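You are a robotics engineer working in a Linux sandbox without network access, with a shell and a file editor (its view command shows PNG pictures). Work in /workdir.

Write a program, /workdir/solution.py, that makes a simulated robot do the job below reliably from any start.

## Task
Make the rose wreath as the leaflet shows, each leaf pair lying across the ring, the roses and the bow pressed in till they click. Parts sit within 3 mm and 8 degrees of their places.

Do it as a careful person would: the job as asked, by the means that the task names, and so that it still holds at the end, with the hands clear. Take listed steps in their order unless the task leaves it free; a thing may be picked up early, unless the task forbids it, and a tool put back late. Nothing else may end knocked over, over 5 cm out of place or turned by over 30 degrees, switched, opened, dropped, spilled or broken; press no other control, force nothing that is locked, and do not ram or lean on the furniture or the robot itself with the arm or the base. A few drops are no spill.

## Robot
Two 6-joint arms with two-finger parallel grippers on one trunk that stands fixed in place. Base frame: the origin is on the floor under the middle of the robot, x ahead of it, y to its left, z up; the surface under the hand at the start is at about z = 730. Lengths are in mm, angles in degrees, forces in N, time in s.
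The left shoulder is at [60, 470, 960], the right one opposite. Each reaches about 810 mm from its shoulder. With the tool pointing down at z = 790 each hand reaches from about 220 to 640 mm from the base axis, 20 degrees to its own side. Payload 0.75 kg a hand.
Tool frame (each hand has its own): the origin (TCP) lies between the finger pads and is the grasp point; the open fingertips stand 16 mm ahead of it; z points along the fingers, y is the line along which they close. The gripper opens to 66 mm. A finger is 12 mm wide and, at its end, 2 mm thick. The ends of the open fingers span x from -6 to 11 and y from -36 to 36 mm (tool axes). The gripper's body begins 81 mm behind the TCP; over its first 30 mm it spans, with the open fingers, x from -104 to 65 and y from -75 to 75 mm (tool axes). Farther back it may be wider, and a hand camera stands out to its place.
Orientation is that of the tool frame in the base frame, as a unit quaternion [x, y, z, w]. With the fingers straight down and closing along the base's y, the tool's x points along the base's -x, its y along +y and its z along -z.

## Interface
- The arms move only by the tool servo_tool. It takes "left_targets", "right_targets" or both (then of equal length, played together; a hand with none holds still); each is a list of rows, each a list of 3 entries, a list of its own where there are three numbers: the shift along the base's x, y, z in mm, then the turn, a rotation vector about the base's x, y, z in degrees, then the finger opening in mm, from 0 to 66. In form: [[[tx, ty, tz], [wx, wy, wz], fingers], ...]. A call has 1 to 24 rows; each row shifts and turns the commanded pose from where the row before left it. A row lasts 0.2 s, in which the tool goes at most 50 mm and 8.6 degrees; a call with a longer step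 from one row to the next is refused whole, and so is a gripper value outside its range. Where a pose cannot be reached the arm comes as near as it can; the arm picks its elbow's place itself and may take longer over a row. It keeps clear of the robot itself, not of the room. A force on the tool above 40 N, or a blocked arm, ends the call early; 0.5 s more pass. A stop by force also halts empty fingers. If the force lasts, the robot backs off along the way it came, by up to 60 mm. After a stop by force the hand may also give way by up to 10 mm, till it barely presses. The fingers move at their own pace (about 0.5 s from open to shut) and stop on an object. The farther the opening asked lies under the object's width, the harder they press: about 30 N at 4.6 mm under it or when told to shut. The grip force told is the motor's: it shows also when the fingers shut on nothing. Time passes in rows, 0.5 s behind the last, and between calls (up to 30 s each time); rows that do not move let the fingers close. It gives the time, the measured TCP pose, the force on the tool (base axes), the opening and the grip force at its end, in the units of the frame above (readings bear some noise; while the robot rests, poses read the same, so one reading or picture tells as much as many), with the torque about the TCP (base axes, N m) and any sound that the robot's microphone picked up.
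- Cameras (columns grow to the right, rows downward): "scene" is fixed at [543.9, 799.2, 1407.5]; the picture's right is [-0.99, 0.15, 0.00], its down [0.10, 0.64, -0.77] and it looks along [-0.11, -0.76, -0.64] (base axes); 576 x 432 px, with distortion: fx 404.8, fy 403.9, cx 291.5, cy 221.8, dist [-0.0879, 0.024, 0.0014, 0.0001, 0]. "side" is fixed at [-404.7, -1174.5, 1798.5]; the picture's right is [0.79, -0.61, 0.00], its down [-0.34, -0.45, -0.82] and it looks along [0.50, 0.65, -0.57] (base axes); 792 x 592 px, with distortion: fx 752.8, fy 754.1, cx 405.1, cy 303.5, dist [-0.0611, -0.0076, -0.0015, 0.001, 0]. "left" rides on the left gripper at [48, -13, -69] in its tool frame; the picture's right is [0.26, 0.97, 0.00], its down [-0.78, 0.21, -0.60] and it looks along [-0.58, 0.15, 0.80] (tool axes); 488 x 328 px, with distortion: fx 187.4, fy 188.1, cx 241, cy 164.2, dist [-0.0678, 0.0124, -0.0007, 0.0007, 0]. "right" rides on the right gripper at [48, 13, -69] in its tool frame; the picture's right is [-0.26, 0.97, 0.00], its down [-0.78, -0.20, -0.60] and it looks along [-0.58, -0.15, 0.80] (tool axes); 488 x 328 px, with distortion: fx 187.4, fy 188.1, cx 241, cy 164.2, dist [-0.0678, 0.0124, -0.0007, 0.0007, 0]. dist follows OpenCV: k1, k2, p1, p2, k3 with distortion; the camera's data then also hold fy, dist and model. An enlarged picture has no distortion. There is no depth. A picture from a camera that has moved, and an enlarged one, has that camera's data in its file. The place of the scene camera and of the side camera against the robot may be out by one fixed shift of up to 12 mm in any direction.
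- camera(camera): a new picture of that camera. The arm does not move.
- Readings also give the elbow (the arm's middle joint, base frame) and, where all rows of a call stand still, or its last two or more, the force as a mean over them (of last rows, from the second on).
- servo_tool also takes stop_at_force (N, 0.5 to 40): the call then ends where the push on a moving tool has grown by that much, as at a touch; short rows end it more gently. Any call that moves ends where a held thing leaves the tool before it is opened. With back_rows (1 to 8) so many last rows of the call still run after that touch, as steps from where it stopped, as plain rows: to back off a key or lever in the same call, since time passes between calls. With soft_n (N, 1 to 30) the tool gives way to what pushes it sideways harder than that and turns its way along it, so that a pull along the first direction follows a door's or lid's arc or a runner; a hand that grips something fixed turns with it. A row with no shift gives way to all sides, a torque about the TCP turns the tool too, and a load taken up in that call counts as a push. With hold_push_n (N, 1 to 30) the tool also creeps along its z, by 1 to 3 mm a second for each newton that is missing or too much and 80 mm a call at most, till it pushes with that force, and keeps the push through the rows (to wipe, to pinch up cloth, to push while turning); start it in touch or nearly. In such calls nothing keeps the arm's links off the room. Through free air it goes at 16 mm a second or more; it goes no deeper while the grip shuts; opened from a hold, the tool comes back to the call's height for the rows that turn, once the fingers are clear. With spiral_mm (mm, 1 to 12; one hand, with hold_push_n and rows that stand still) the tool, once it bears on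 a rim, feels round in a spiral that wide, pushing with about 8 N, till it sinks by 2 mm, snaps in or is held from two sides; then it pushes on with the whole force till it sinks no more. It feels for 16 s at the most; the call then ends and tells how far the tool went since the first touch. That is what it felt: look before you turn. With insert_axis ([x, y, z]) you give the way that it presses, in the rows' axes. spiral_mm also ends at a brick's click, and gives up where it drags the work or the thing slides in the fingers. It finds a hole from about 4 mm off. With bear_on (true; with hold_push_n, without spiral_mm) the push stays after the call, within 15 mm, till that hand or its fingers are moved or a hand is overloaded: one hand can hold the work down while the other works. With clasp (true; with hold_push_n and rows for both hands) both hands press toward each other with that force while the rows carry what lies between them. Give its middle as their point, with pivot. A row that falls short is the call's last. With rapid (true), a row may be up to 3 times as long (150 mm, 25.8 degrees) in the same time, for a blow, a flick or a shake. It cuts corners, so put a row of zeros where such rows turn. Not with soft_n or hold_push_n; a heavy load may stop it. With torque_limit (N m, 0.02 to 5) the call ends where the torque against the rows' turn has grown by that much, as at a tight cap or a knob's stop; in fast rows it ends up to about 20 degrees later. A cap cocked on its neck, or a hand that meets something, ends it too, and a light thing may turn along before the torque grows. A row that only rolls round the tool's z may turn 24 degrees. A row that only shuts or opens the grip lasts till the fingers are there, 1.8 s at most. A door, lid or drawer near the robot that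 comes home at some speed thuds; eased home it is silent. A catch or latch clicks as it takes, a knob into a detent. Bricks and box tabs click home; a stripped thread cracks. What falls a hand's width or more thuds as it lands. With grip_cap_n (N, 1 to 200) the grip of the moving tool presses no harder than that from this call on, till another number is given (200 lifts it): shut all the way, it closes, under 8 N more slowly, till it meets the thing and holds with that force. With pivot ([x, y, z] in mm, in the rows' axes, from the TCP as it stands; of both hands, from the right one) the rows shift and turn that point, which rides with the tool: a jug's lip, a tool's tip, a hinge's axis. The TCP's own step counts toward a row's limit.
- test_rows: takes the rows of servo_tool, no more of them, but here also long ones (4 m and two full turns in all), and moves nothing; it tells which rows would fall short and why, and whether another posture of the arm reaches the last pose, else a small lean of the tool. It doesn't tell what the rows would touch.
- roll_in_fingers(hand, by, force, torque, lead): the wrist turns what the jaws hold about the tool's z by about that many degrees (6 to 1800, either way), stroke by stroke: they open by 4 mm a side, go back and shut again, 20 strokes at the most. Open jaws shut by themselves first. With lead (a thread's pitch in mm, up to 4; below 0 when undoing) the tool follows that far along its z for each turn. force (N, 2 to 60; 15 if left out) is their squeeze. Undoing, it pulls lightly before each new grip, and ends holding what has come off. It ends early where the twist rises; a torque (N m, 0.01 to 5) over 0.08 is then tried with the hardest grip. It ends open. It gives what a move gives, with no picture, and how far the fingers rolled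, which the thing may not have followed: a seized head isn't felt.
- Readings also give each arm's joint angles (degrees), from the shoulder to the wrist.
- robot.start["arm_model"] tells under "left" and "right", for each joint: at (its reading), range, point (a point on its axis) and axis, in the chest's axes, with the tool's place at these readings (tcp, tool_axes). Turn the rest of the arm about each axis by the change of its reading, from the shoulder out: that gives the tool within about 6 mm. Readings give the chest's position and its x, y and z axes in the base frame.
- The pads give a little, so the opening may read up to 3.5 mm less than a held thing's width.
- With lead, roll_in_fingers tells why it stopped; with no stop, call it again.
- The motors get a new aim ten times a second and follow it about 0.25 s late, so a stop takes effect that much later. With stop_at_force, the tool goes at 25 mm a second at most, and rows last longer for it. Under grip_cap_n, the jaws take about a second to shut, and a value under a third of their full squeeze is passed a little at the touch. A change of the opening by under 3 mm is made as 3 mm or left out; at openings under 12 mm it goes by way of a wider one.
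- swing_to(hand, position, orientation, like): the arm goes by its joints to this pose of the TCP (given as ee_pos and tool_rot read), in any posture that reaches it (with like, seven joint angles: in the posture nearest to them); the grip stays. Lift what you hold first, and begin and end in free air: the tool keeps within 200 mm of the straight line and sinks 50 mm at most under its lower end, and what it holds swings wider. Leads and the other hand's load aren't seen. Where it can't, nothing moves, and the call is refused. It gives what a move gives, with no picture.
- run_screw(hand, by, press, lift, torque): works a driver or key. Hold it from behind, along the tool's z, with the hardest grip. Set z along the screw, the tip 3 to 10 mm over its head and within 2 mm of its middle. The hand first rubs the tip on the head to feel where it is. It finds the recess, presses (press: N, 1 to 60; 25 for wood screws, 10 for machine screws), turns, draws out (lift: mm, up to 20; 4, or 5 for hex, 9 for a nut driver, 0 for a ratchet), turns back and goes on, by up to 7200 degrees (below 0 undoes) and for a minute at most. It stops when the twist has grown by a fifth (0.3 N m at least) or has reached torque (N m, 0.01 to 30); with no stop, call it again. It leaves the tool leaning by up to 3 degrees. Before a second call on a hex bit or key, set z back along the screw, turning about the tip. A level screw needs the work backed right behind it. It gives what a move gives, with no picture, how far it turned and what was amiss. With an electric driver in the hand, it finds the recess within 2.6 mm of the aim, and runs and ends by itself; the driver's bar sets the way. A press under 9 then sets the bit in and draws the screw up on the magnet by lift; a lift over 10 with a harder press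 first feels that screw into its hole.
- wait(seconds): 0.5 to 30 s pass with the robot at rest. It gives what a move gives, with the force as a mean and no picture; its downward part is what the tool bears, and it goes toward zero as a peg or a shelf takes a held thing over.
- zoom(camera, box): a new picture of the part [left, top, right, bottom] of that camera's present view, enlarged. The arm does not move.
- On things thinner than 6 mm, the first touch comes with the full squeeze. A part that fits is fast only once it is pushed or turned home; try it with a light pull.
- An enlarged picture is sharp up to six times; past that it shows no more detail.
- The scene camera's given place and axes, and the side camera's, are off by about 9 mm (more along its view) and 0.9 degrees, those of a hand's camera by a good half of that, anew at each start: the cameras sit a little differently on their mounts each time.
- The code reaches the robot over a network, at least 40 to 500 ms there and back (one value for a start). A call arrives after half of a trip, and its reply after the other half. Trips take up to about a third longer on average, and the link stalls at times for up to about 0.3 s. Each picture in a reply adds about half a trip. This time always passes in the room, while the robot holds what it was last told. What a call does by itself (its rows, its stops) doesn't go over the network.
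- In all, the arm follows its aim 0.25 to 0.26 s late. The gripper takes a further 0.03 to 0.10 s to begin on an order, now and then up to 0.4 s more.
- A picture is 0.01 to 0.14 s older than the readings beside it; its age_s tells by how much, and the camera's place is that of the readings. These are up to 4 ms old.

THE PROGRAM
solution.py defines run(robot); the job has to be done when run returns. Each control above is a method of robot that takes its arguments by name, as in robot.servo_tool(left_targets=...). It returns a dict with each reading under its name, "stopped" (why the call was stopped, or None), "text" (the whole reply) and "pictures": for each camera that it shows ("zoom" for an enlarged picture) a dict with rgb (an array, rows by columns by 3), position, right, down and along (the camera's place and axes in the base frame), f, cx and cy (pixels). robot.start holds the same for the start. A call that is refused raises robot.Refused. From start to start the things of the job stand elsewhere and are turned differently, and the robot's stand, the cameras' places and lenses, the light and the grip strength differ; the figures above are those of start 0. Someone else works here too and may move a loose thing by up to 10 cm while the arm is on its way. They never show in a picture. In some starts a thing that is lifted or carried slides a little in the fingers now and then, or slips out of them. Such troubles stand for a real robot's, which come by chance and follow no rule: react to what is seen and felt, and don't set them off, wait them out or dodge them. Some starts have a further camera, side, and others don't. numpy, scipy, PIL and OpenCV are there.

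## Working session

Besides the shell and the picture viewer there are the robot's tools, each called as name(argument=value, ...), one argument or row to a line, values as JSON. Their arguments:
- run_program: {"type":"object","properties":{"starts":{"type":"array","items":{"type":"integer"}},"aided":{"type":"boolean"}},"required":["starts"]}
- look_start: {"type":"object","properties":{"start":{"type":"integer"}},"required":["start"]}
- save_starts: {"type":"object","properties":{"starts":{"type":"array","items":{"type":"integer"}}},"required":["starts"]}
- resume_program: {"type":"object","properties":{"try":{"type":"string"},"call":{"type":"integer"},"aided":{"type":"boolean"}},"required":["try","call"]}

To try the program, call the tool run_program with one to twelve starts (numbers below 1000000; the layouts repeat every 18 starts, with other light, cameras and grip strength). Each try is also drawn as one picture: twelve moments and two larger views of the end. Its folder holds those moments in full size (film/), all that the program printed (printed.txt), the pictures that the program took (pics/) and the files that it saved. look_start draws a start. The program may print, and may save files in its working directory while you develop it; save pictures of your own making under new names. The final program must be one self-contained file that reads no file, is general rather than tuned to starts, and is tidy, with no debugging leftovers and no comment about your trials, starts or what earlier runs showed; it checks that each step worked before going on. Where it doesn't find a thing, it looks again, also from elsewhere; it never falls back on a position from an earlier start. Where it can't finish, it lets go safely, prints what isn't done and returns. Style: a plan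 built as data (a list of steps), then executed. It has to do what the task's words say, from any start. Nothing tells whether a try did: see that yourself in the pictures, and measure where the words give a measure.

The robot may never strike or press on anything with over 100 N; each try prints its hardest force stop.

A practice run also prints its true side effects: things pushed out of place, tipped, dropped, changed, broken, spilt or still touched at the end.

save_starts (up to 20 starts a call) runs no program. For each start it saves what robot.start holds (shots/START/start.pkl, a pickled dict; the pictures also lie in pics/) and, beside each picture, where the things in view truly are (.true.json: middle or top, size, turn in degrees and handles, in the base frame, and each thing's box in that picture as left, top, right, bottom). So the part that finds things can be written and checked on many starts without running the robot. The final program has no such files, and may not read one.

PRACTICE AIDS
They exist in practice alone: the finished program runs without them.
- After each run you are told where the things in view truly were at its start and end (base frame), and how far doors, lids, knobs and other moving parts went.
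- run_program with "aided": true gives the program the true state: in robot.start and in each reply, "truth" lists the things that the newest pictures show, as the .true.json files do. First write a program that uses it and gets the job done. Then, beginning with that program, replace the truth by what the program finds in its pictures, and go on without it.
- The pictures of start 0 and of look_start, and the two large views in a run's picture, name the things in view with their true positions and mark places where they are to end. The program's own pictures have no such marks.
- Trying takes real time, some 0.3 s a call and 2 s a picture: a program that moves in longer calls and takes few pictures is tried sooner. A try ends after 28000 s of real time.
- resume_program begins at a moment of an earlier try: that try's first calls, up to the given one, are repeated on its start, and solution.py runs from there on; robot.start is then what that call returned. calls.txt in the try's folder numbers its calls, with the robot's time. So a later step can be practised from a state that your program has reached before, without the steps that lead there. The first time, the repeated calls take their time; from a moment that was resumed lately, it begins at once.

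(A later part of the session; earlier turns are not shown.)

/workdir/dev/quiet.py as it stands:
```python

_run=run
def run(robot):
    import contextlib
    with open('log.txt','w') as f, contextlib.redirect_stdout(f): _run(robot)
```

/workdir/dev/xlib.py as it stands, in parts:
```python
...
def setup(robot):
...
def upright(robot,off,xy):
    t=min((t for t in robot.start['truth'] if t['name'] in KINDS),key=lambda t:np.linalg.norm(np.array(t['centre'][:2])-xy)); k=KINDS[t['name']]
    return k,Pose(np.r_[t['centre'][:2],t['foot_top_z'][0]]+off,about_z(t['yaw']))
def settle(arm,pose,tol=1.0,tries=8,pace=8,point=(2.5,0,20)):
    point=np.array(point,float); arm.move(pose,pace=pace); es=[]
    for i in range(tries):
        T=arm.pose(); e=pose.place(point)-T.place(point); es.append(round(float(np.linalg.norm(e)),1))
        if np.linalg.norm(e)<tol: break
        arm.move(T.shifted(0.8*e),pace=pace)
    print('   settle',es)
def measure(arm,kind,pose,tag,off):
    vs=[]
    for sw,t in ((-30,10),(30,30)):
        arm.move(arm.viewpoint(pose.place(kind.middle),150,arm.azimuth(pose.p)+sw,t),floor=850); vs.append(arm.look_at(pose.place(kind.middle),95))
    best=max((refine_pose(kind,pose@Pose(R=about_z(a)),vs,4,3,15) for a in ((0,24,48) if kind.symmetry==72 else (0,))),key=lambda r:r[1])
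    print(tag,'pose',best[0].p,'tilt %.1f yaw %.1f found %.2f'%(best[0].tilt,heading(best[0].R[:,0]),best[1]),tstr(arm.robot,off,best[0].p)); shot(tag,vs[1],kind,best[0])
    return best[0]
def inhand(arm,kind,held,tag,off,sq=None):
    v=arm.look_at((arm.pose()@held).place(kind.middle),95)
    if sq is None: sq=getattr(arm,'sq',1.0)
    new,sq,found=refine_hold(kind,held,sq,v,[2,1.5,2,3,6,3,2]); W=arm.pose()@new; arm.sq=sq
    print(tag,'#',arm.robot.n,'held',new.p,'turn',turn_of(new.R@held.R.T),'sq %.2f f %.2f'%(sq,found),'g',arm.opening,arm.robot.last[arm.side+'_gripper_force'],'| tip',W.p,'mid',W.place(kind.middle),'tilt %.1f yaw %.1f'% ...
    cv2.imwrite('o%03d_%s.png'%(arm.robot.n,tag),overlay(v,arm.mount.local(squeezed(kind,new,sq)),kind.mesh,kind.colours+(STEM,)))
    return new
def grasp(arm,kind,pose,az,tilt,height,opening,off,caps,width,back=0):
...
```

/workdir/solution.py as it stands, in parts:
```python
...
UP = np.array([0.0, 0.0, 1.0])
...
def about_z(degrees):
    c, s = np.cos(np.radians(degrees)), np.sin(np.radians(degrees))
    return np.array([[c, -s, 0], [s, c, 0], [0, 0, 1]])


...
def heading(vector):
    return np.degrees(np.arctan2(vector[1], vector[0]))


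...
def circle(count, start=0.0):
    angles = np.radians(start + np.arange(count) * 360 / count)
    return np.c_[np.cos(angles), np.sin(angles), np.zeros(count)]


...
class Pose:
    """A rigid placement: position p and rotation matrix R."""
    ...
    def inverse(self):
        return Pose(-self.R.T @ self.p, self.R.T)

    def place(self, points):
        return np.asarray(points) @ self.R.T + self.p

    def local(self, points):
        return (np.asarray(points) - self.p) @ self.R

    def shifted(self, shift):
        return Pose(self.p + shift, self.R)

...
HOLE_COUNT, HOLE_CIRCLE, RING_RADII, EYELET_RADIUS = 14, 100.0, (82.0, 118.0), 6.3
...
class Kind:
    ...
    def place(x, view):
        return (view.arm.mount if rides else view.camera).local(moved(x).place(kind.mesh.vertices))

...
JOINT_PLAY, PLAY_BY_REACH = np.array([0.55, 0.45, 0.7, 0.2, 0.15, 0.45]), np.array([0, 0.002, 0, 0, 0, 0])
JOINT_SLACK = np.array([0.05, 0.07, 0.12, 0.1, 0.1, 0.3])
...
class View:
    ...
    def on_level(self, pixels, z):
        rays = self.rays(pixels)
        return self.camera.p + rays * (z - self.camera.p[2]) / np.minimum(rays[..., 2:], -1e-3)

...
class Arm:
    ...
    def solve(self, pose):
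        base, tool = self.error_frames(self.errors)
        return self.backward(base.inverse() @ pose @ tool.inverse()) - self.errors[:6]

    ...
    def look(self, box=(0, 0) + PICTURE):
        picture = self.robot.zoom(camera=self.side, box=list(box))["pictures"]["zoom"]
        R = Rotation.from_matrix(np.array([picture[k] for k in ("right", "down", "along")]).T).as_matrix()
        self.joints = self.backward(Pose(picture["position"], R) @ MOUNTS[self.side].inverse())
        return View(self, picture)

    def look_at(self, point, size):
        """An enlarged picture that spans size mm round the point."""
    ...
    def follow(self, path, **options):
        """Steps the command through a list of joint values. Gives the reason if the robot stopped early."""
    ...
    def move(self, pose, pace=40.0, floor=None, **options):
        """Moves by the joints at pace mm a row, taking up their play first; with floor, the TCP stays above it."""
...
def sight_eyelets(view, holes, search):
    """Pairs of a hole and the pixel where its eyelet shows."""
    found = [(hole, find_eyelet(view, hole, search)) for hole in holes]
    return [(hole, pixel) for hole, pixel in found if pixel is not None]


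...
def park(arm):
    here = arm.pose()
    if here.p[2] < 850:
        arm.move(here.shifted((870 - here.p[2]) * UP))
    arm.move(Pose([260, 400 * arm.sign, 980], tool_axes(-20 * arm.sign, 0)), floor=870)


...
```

View /workdir/tmp/m1.png

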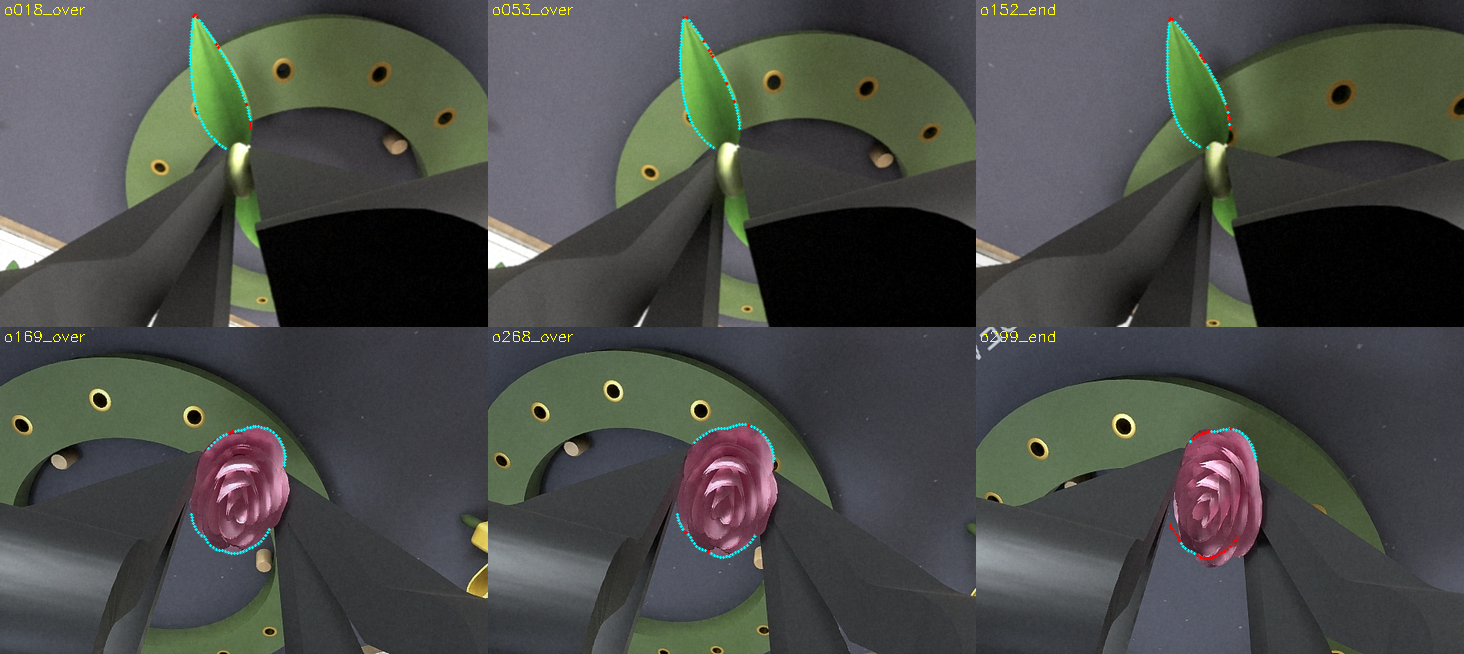

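```bash
cd /workdir; cat >> dev/xlib.py <<'EOF'

def sight_ring(view,ring,near,search=6):
    holes=ring.place(HOLE_CIRCLE*circle(14)); E=sight_eyelets(view,holes,search)
    if len(E)<2: print('   ring not seen'); return ring
    H=np.array([h for h,p in E]); S=np.array([view.on_level(p,752.) for h,p in E]); w=1/(40+np.linalg.norm(H-near,axis=1))
    f=lambda x:np.r_[((Pose(ring.p+[x[0],x[1],0],about_z(x[2])@ring.R).place(ring.local(H))-S)[:,:2]*w[:,None]*200).ravel(),x*[.1,.1,.5]]
    x=least_squares(f,np.zeros(3),loss='soft_l1').x; print('   ring',len(E),x,'res',np.abs(f(x)[:-3]).max().round(1))
    return Pose(ring.p+[x[0],x[1],0],about_z(x[2])@ring.R)
def wiggle(arm,tip,depth,r0,r1,n=16,per=5.3):
    start=arm.joints; T=arm.pose(); change=arm.solve(T.shifted(-depth*UP))-start
    J=np.array([(arm.pose(start+0.1*np.eye(6)[j]).place(tip)-T.place(tip))[:2]/0.1 for j in (3,4)]).T
    way=np.where(np.abs(change)>JOINT_SLACK,np.sign(change),arm.last_way); play=JOINT_PLAY+PLAY_BY_REACH*np.linalg.norm((T.p-arm.shoulder)[:2])
    lead=arm.command-start+play*(way-arm.last_way)/2; arm.last_way=way; path=[]
    for i in range(n):
        q=start+lead+change*min(1,(i+1)/6); r=np.interp(i,[0,1,n-4,n-1],[0,r0,r1,0])
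        q[3:5]+=np.linalg.solve(J,r*circle(1,360*i/per)[0,:2]); path.append(q)
    arm.follow(path)
EOF
cat > dev/x6.py <<'EOF'
def run(robot):
    robot,(R,L),ring,off=setup(robot); rng=np.random.default_rng(0)
    for arm,xy,k,az,height,op,cap,w in ((R,(473,-225),10,90,20,30,30,13),(L,(364,275),5,-18,22,62,20,42)):
        kind,pose=upright(robot,off,xy); pose=measure(arm,kind,pose,'part',off)
        held=grasp(arm,kind,pose,az,0,height,op,off,(cap,),w); h=ring.place(HOLE_CIRCLE*circle(14)[k])
        goal=Pose(h,about_z(heading((arm.pose()@held).R[:,0])+(-35 if arm is R else -20)))
        for i in range(15 if arm is R else 10):
            if i%3==0:
                T=goal@held.inverse(); arm.move(T.shifted(30*UP),floor=800)
                ring=sight_ring(arm.look_at(h,200),ring,h); h=ring.place(HOLE_CIRCLE*circle(14)[k])
                held=inhand(arm,kind,held,'over',off); settle(arm,(Pose(h,goal.R)@held.inverse()).shifted(12*UP),2,point=held.p)
            e=circle(1,rng.uniform(0,360))[0]*rng.uniform(1.5,4); T=Pose(h+e,goal.R)@held.inverse(); dz=0 if arm is R else -1.5
            arm.move(T.shifted(8*UP),pace=4); settle(arm,T.shifted((2.5+dz)*UP),1.5,pace=3,point=held.p); a=(arm.pose()@held).p-h
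            wiggle(arm,held.p,a[2]-dz+4,1.5,3.2); arm.look((200,100,260,140)); b=(arm.pose()@held).p-h
            print('PECK',a,'r %.1f'%np.hypot(*a[:2]),b,'F',arm.force,'IN' if b[2]<-1.5+dz else '',[t['centre'] for t in robot.truth if t['name']=='wreath ring'])
            arm.move(arm.pose().shifted(12*UP),pace=4)
        held=inhand(arm,kind,held,'end',off); g=arm.grip; park(arm)
EOF
cat src/*.py dev/xlib.py dev/x6.py dev/quiet.py > solution.py
```

```text
(no output)
```

run_program(
  starts=[0],
  aided=true,
)

```text
start 0: the program ran to its end; ended at 312 s after 207 calls; force stops 0; side effects: wreath leaves is still touched; wreath rose is still touched; picture: runs/022_start0/film.png
truly, at the start (base frame, mm): leaf pair middle [381.0, -189.0, 745.0], turned 33.0 degrees; leaf pair middle [593.0, -223.0, 752.0], turned 122.0 degrees; leaf pair middle [473.0, -225.0, 755.0], turned -90.0 degrees; leaf pair middle [535.0, -225.0, 755.0], turned -90.0 degrees; leaf pair middle [378.0, -376.0, 752.0], turned 96.0 degrees; leaf pair middle [496.0, -418.0, 746.0], turned -13.0 degrees; leaf pair middle [548.0, -360.0, 752.0], turned 12.0 degrees; ribbon bow middle [541.0, 198.0, 747.0], turned 152.0 degrees; pink rose middle [364.0, 355.0, 759.0], turned -90.0 degrees; red rose middle [578.0, 372.0, 756.0], turned -16.0 degrees; pink rose middle [499.0, 444.0, 750.0], turned -116.0 degrees; pink rose middle [364.0, 275.0, 759.0], turned -90.0 degrees; red rose middle [401.0, 448.0, 750.0], turned 36.0 degrees; pink rose middle [578.0, 276.0, 756.0], turned 130.0 degrees; wreath ring middle [483.0, 0.0, 744.0], turned -90.0 degrees; wreath project board middle [464.0, 0.0, 741.0], turned -90.0 degrees
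truly, at the end (base frame, mm): leaf pair middle [382.0, -189.0, 745.0], turned 33.0 degrees; leaf pair middle [594.0, -223.0, 752.0], turned 122.0 degrees; leaf pair middle [271.0, -418.0, 974.0], turned -146.0 degrees; leaf pair middle [536.0, -225.0, 755.0], turned -90.0 degrees; leaf pair middle [367.0, -380.0, 748.0], turned 91.0 degrees; leaf pair middle [496.0, -418.0, 746.0], turned -13.0 degrees; leaf pair middle [550.0, -360.0, 752.0], turned 12.0 degrees; ribbon bow middle [541.0, 199.0, 747.0], turned 152.0 degrees; pink rose middle [364.0, 354.0, 759.0], turned -90.0 degrees; red rose middle [578.0, 372.0, 756.0], turned -16.0 degrees; pink rose middle [499.0, 444.0, 750.0], turned -116.0 degrees; pink rose middle [265.0, 390.0, 979.0], turned -93.0 degrees; red rose middle [401.0, 448.0, 750.0], turned 36.0 degrees; pink rose middle [578.0, 276.0, 756.0], turned 130.0 degrees
```

```bash
cd /workdir; cat $(ls -d runs/*_start0 | tail -1)/log.txt | grep -v "settle" | sed 's/; the commanded.*|/|/; s/mid \[[^]]*\]//; s/  */ /g'
```

```text
part pose [ 464.2 -215.2 738.3] tilt 1.3 yaw -89.7 found 0.91 TRUE c [ 463.6 -215.1 755. ] yaw -90.0 tilt 0
open # 11 held [ 1.6 -0.9 35.9] turn [-0.8 0.6 0.4] sq 0.98 f 0.84 g 30.0 0.1 | tip [ 463.6 -215.5 739.1] tilt 0.2 yaw -90.1 TRUE c [ 463.6 -215.1 755. ] yaw -90.0 tilt 0
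 cap 30 width 6.0 force 30.0
shut # 13 held [ 2. -0. 35.9] turn [-0.9 1.5 0.7] sq 0.57 f 0.81 g 6.0 30.0 | tip [ 462.2 -216. 738.5] tilt 1.7 yaw -90.8 TRUE c [ 462.6 -215.1 755. ] yaw -90.0 tilt 0
lifted # 15 held [ 2.6 0.5 36.3] turn [-0.6 2. -0.6] sq 0.57 f 0.85 g 6.0 29.9 | tip [ 462.6 -214.8 782. ] tilt 3.8 yaw -90.2 TRUE c [ 463.6 -214.1 799. ] yaw -90.0 tilt 1
 ring 3 [-0.3 0.3 0.6] res 0.5
over # 18 held [ 1.8 -0.2 36.1] turn [ 1. -3.9 0.8] sq 0.58 f 0.81 g 6.0 29.8 | tip [437. -86.5 781.7] tilt 4.9 yaw -125.7 TRUE c [435.6 -87.1 799. ] yaw -125.0 tilt 5
PECK [-2.5 -2.4 2.6] r 3.5 [-2.7 -1.3 -0.9] F [-2.5 -3.1 3.5] [[483.0, 0.0, 744.0]]
PECK [0.4 1. 2.6] r 1.0 [-3.4 0.9 -7.5] F [0.5 0.1 0.6] IN [[482.0, 1.0, 744.0]]
PECK [ 1.5 -3.6 2.9] r 3.9 [ 0.5 -1.7 -0.3] F [-2. -2.7 5.4] [[482.0, 1.0, 744.0]]
 ring 2 [-2. 1.7 0.1] res 0.4
over # 40 held [ 5. -0.4 35.6] turn [-1.2 9.9 -6.7] sq 0.56 f 0.78 g 6.2 30.1 | tip [436.6 -92.5 782.3] tilt 9.9 yaw -118.8 TRUE c [437.6 -89.1 798. ] yaw -112.0 tilt 3
PECK [-3.2 -3.2 2.7] r 4.6 [-4.5 -3.4 -5.8] F [ 0. -0.1 0.8] IN [[480.0, 0.0, 744.0]]
PECK [-3.6 -0.8 2.3] r 3.7 [-2.6 3.5 0.1] F [0.1 0.4 2.3] [[480.0, 0.0, 744.0]]
PECK [ 0.9 -0.8 3.1] r 1.2 [ 0.5 0.5 -0.2] F [1.1 1.2 9.1] [[480.0, 0.0, 744.0]]
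 ring 5 [-0. -2.4 -1.8] res 0.2
over # 61 held [ 6.7 -0.2 34.6] turn [-0.7 3. -3.3] sq 0.56 f 0.83 g 6.2 30.3 | tip [435.5 -93.3 782.4] tilt 3.5 yaw -122.1 TRUE c [436.6 -91.1 798. ] yaw -117.0 tilt 3
PECK [ 1. -0.6 2.6] r 1.2 [ 2.1 -0.9 0.4] F [-3.3 -1.7 5.6] [[481.0, 0.0, 744.0]]
PECK [ 0.1 -2.5 2.3] r 2.5 [-0.9 -0.8 -3.4] F [-0.8 0.8 0.9] IN [[480.0, 0.0, 744.0]]
PECK [ 1.4 -3.3 1.7] r 3.6 [ 2.4 -2.1 0.6] F [-0.5 -1. 5.1] [[480.0, 0.0, 744.0]]
 ring 5 [-0.5 0.5 -0.4] res 1.0
over # 80 held [ 9. 0.1 34.2] turn [-1.1 5.3 -2.7] sq 0.56 f 0.83 g 6.2 29.9 | tip [432.4 -86.8 782. ] tilt 5.3 yaw -122.0 TRUE c [433.6 -85.1 798. ] yaw -120.0 tilt 2
PECK [-0.5 3.4 3.1] r 3.4 [0.9 7.8 0.2] F [-0.8 -0.7 2.9] [[480.0, 0.0, 744.0]]
PECK [1.3 0.7 2.1] r 1.5 [1.4 3.9 0.1] F [0.9 1. 5.3] [[480.0, 0.0, 744.0]]
PECK [-1.6 -3.2 1.8] r 3.6 [-1.4 -1. -2.1] F [-2. -2.3 0.1] IN [[480.0, 0.0, 744.0]]
 ring 4 [ 0.3 -0.4 0.1] res 0.4
over # 101 held [ 9.1 0.3 33.7] turn [-0.3 0. -0.1] sq 0.56 f 0.81 g 6.2 29.7 | tip [436.4 -89.6 781.9] tilt 0.2 yaw -124.8 TRUE c [437.6 -89.1 798. ] yaw -123.0 tilt 4
PECK [-2.1 -1.5 2.9] r 2.6 [-1.8 -1.7 -4.9] F [1.3 3.1 0.5] IN [[480.0, 0.0, 744.0]]
PECK [ 3.6 -0.4 2.4] r 3.6 [5.5 1.2 0.3] F [-1.1 -0.1 4.9] [[481.0, 0.0, 744.0]]
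PECK [-2.3 -2.5 1.9] r 3.4 [-1.9 -0. -1.4] F [-0.1 -0.5 1.4] [[480.0, 0.0, 744.0]]
end # 118 held [ 9.9 0.6 32.8] turn [-0.5 1.4 0. ] sq 0.56 f 0.82 g 6.2 30.1 | tip [427.5 -88.1 762.9] tilt 1.6 yaw -125.0 TRUE c [428.6 -87.1 778. ] yaw -123.0 tilt 2
part pose [354. 284.5 738.1] tilt 0.8 yaw -15.2 found 0.87 TRUE c [354.6 283.9 759. ] yaw -90.0 tilt 0
open # 128 held [ 3.2 0.8 38.4] turn [-0.5 1.9 -0.6] sq 0.99 f 0.87 g 62.0 0.0 | tip [352.6 285.3 739.2] tilt 1.4 yaw -14.6 TRUE c [354.6 283.9 759. ] yaw -90.0 tilt 0
 cap 20 width 27.4 force 17.1
shut # 130 held [ 2.6 0.6 38.5] turn [-0.2 -0.8 -0.2] sq 0.65 f 0.82 g 27.4 17.1 | tip [352.9 285.9 738.5] tilt 1.5 yaw -14.4 TRUE c [354.6 283.9 759. ] yaw -90.0 tilt 0
lifted # 132 held [ 2.6 0.7 38.6] turn [-0.5 0. -0.7] sq 0.64 f 0.83 g 26.9 15.6 | tip [354.2 285.2 783.6] tilt 1.9 yaw -13.5 TRUE c [355.6 283.9 804. ] yaw -90.0 tilt 0
 ring 2 [-0.7 0.9 -0.1] res 0.2
over # 135 held [ 3.1 0.1 38.2] turn [ 1.3 0.8 -0.6] sq 0.64 f 0.83 g 26.9 16.1 | tip [393.5 91.5 775.6] tilt 2.1 yaw -32.7 TRUE c [394.6 89.9 795. ] yaw -110.0 tilt 2
PECK [-1.9 -2.9 0.9] r 3.5 [ 0.7 -4.5 0.2] F [-1.7 0.6 5.7] [[480.0, 0.0, 744.0]]
PECK [1.8 2.9 1.7] r 3.4 [ 3.7 3. -0.5] F [ 0.1 -0.9 5.6] [[480.0, 0.0, 744.0]]
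PECK [-1.7 -1.6 0.5] r 2.3 [-1.3 -1.5 -0.9] F [-0.6 0.4 4.9] [[480.0, 0.0, 744.0]]
 ring 2 [ 0. -0.3 -0.3] res 0.2
over # 156 held [ 7.8 -0.1 37.8] turn [ 0.8 10.4 0.7] sq 0.64 f 0.82 g 26.9 15.6 | tip [392.3 93.5 782.9] tilt 10.5 yaw -34.3 TRUE c [394.6 90.9 803. ] yaw -111.0 tilt 12
PECK [-4.3 0.5 0.9] r 4.3 [-3.5 -3.1 -0.6] F [-0.5 2.7 2.7] [[480.0, 0.0, 744.0]]
PECK [ 3.2 -1.7 1.5] r 3.6 [ 2.6 -0.2 -4.8] F [-0.6 0.3 1.7] IN [[482.0, 0.0, 744.0]]
PECK [-2.6 -0.9 1.1] r 2.8 [-2.4 -2.9 -0.9] F [-0.1 0.7 6.4] [[482.0, 0.0, 744.0]]
 ring 5 [ 1.6 0.2 -0.2] res 1.0
over # 176 held [ 8.3 -0.3 37.6] turn [ 0.5 0.7 -0.1] sq 0.65 f 0.84 g 26.9 15.6 | tip [394.9 89.5 782.4] tilt 0.9 yaw -33.6 TRUE c [394.6 88.9 803. ] yaw -110.0 tilt 2
PECK [-3.3 -1.5 1.1] r 3.6 [-1.1 -0.7 -1.9] F [-2.3 2.7 5.1] [[481.0, 0.0, 744.0]]
PECK [-3. 2.9 -0. ] r 4.2 [-2.1 3.2 -2. ] F [-1.1 0.5 3.5] [[481.0, 0.0, 744.0]]
PECK [-0.3 2.3 1.9] r 2.3 [-2. 1.4 -2.2] F [-0.5 2.8 4.6] [[481.0, 0.0, 744.0]]
 ring 5 [-0.1 0.2 -0. ] res 0.2
over # 197 held [12.3 -0. 36.4] turn [0.2 9.9 1.4] sq 0.64 f 0.62 g 26.9 15.8 | tip [393.9 93.2 784.3] tilt 9.9 yaw -34.4 TRUE c [395.6 90.9 805. ] yaw -110.0 tilt 13
PECK [2.8 2.5 0.6] r 3.7 [ 6.5 0.6 -1.8] F [-1.4 1.4 4.1] [[482.0, 1.0, 744.0]]
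end # 205 held [12.5 -0.3 36.3] turn [0.6 0.2 0.1] sq 0.65 f 0.72 g 26.9 15.8 | tip [403.7 94.5 761.2] tilt 0.4 yaw -33.4 TRUE c [402.6 94.9 782. ] yaw -108.0 tilt 3
```

```bash
cd /workdir; python - <<'EOF'
import cv2,json
a=cv2.imread('shots/0/pics/000_scene.png'); print(a.shape)
import glob
print(glob.glob('shots/0/pics/*'))
d=json.load(open(glob.glob('shots/0/pics/*scene.true.json')[0])); d=d if isinstance(d,list) else d.get('things',d)
print({t['name'] for t in d}); print([t for t in d if not any(k in t['name'] for k in('leaf pair','rose','bow'))])
cv2.imwrite('tmp/m1.png',cv2.resize(a,None,fx=2,fy=2,interpolation=cv2.INTER_CUBIC))
EOF
```

```text
(432, 576, 3)
['shots/0/pics/000_scene.png', 'shots/0/pics/000_left.json', 'shots/0/pics/000_left.png', 'shots/0/pics/000_side.true.json', 'shots/0/pics/000_scene.json', 'shots/0/pics/000_scene.true.json', 'shots/0/pics/000_right.true.json', 'shots/0/pics/000_right.png', 'shots/0/pics/000_left.true.json', 'shots/0/pics/000_side.json', 'shots/0/pics/000_right.json', 'shots/0/pics/000_side.png']
{'pink rose', 'wreath project board', 'leaf pair', 'ribbon bow', 'wreath ring', 'red rose'}
[{'name': 'wreath ring', 'centre': [483.0, 0.0, 744.0], 'size': [236.0, 263.0, 16.0], 'yaw': -90.0, 'tilt': 0, 'foot_top_z': [736.0, 752.0], 'box': [216, 189, 319, 252]}, {'name': 'wreath project board', 'centre': [464.0, 0.0, 741.0], 'size': [800.0, 320.0, 22.0], 'yaw': -90.0, 'tilt': 0, 'foot_top_z': [730.0, 752.0], 'box': [211, 142, 384, 371]}]
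```

View /workdir/tmp/m1.png

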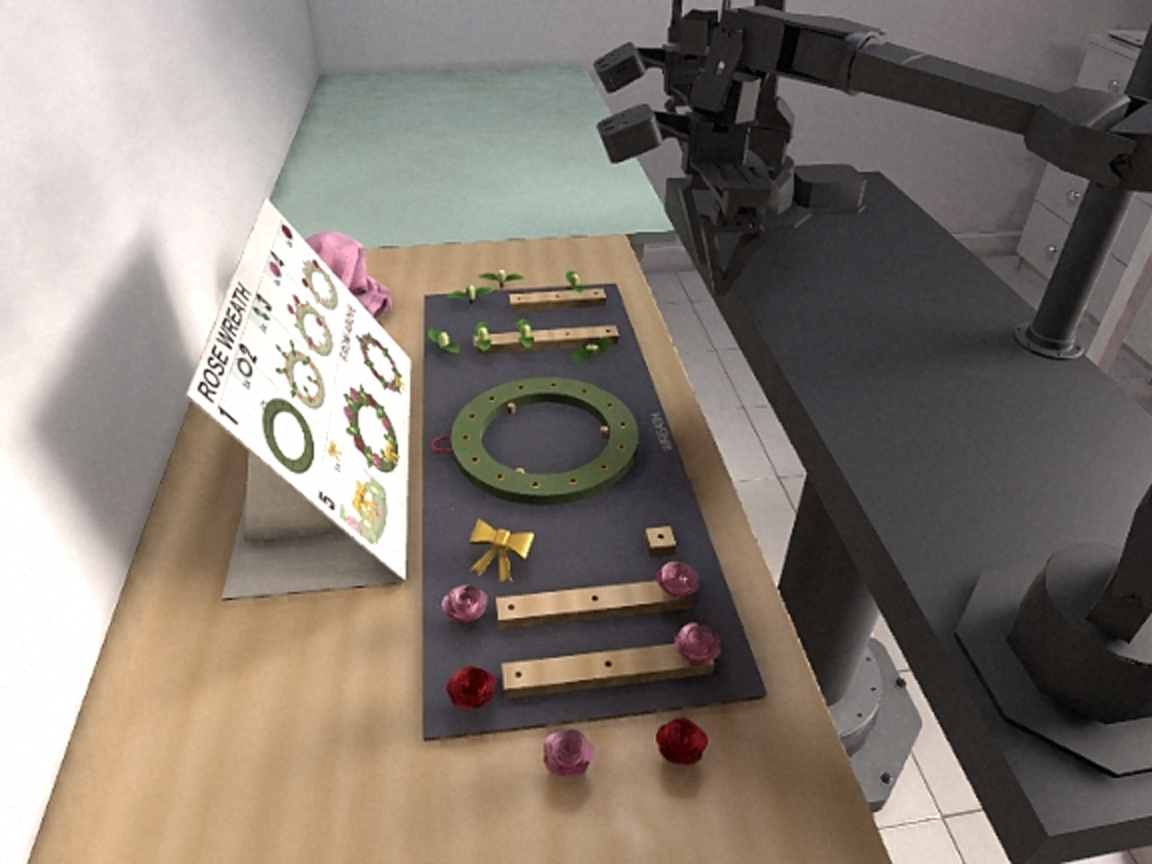

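```bash
cd /workdir; ls; ls src dev runs | head -100; wc -l src/*.py dev/*.py
```

```text
dev
pics
runs
shots
solution.py
src
start0
summ.py
tmp
dev:
calfit.py
fingerfit.py
kin.py
leaffit.py
lib.py
mont.py
quiet.py
ringfit.py
shapefit.py
sil.py
t.py
x1.py
x2.py
x3.py
x4.py
x5.py
x6.py
xbase.py
xid.py
xlib.py
xmove.py

runs:
002_start0
003_start0
004_start0
005_start0
006_start0
007_start0
007_start13
007_start4
008_start0
009_start0
010_start0
010_start13
010_start4
011_start0
012_start0
013_start0
014_start0
015_start0
016_start0
016_start5
017_start0
018_start0
019_start0
020_start0
021_start0
022_start0

src:
10_geometry.py
15_kit.py
20_silhouette.py
25_parts.py
30_arm.py
40_ring.py
50_setup.py
   89 src/10_geometry.py
   37 src/15_kit.py
  109 src/20_silhouette.py
   97 src/25_parts.py
  219 src/30_arm.py
  119 src/40_ring.py
   59 src/50_setup.py
   45 dev/calfit.py
   51 dev/fingerfit.py
   13 dev/kin.py
   39 dev/leaffit.py
   30 dev/lib.py
   17 dev/mont.py
    6 dev/quiet.py
   64 dev/ringfit.py
   63 dev/shapefit.py
   78 dev/sil.py
   18 dev/t.py
   15 dev/x1.py
   25 dev/x2.py
   29 dev/x3.py
   23 dev/x4.py
   11 dev/x5.py
   17 dev/x6.py
   34 dev/xbase.py
   34 dev/xid.py
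  108 dev/xlib.py
   22 dev/xmove.py
 1471 total
```

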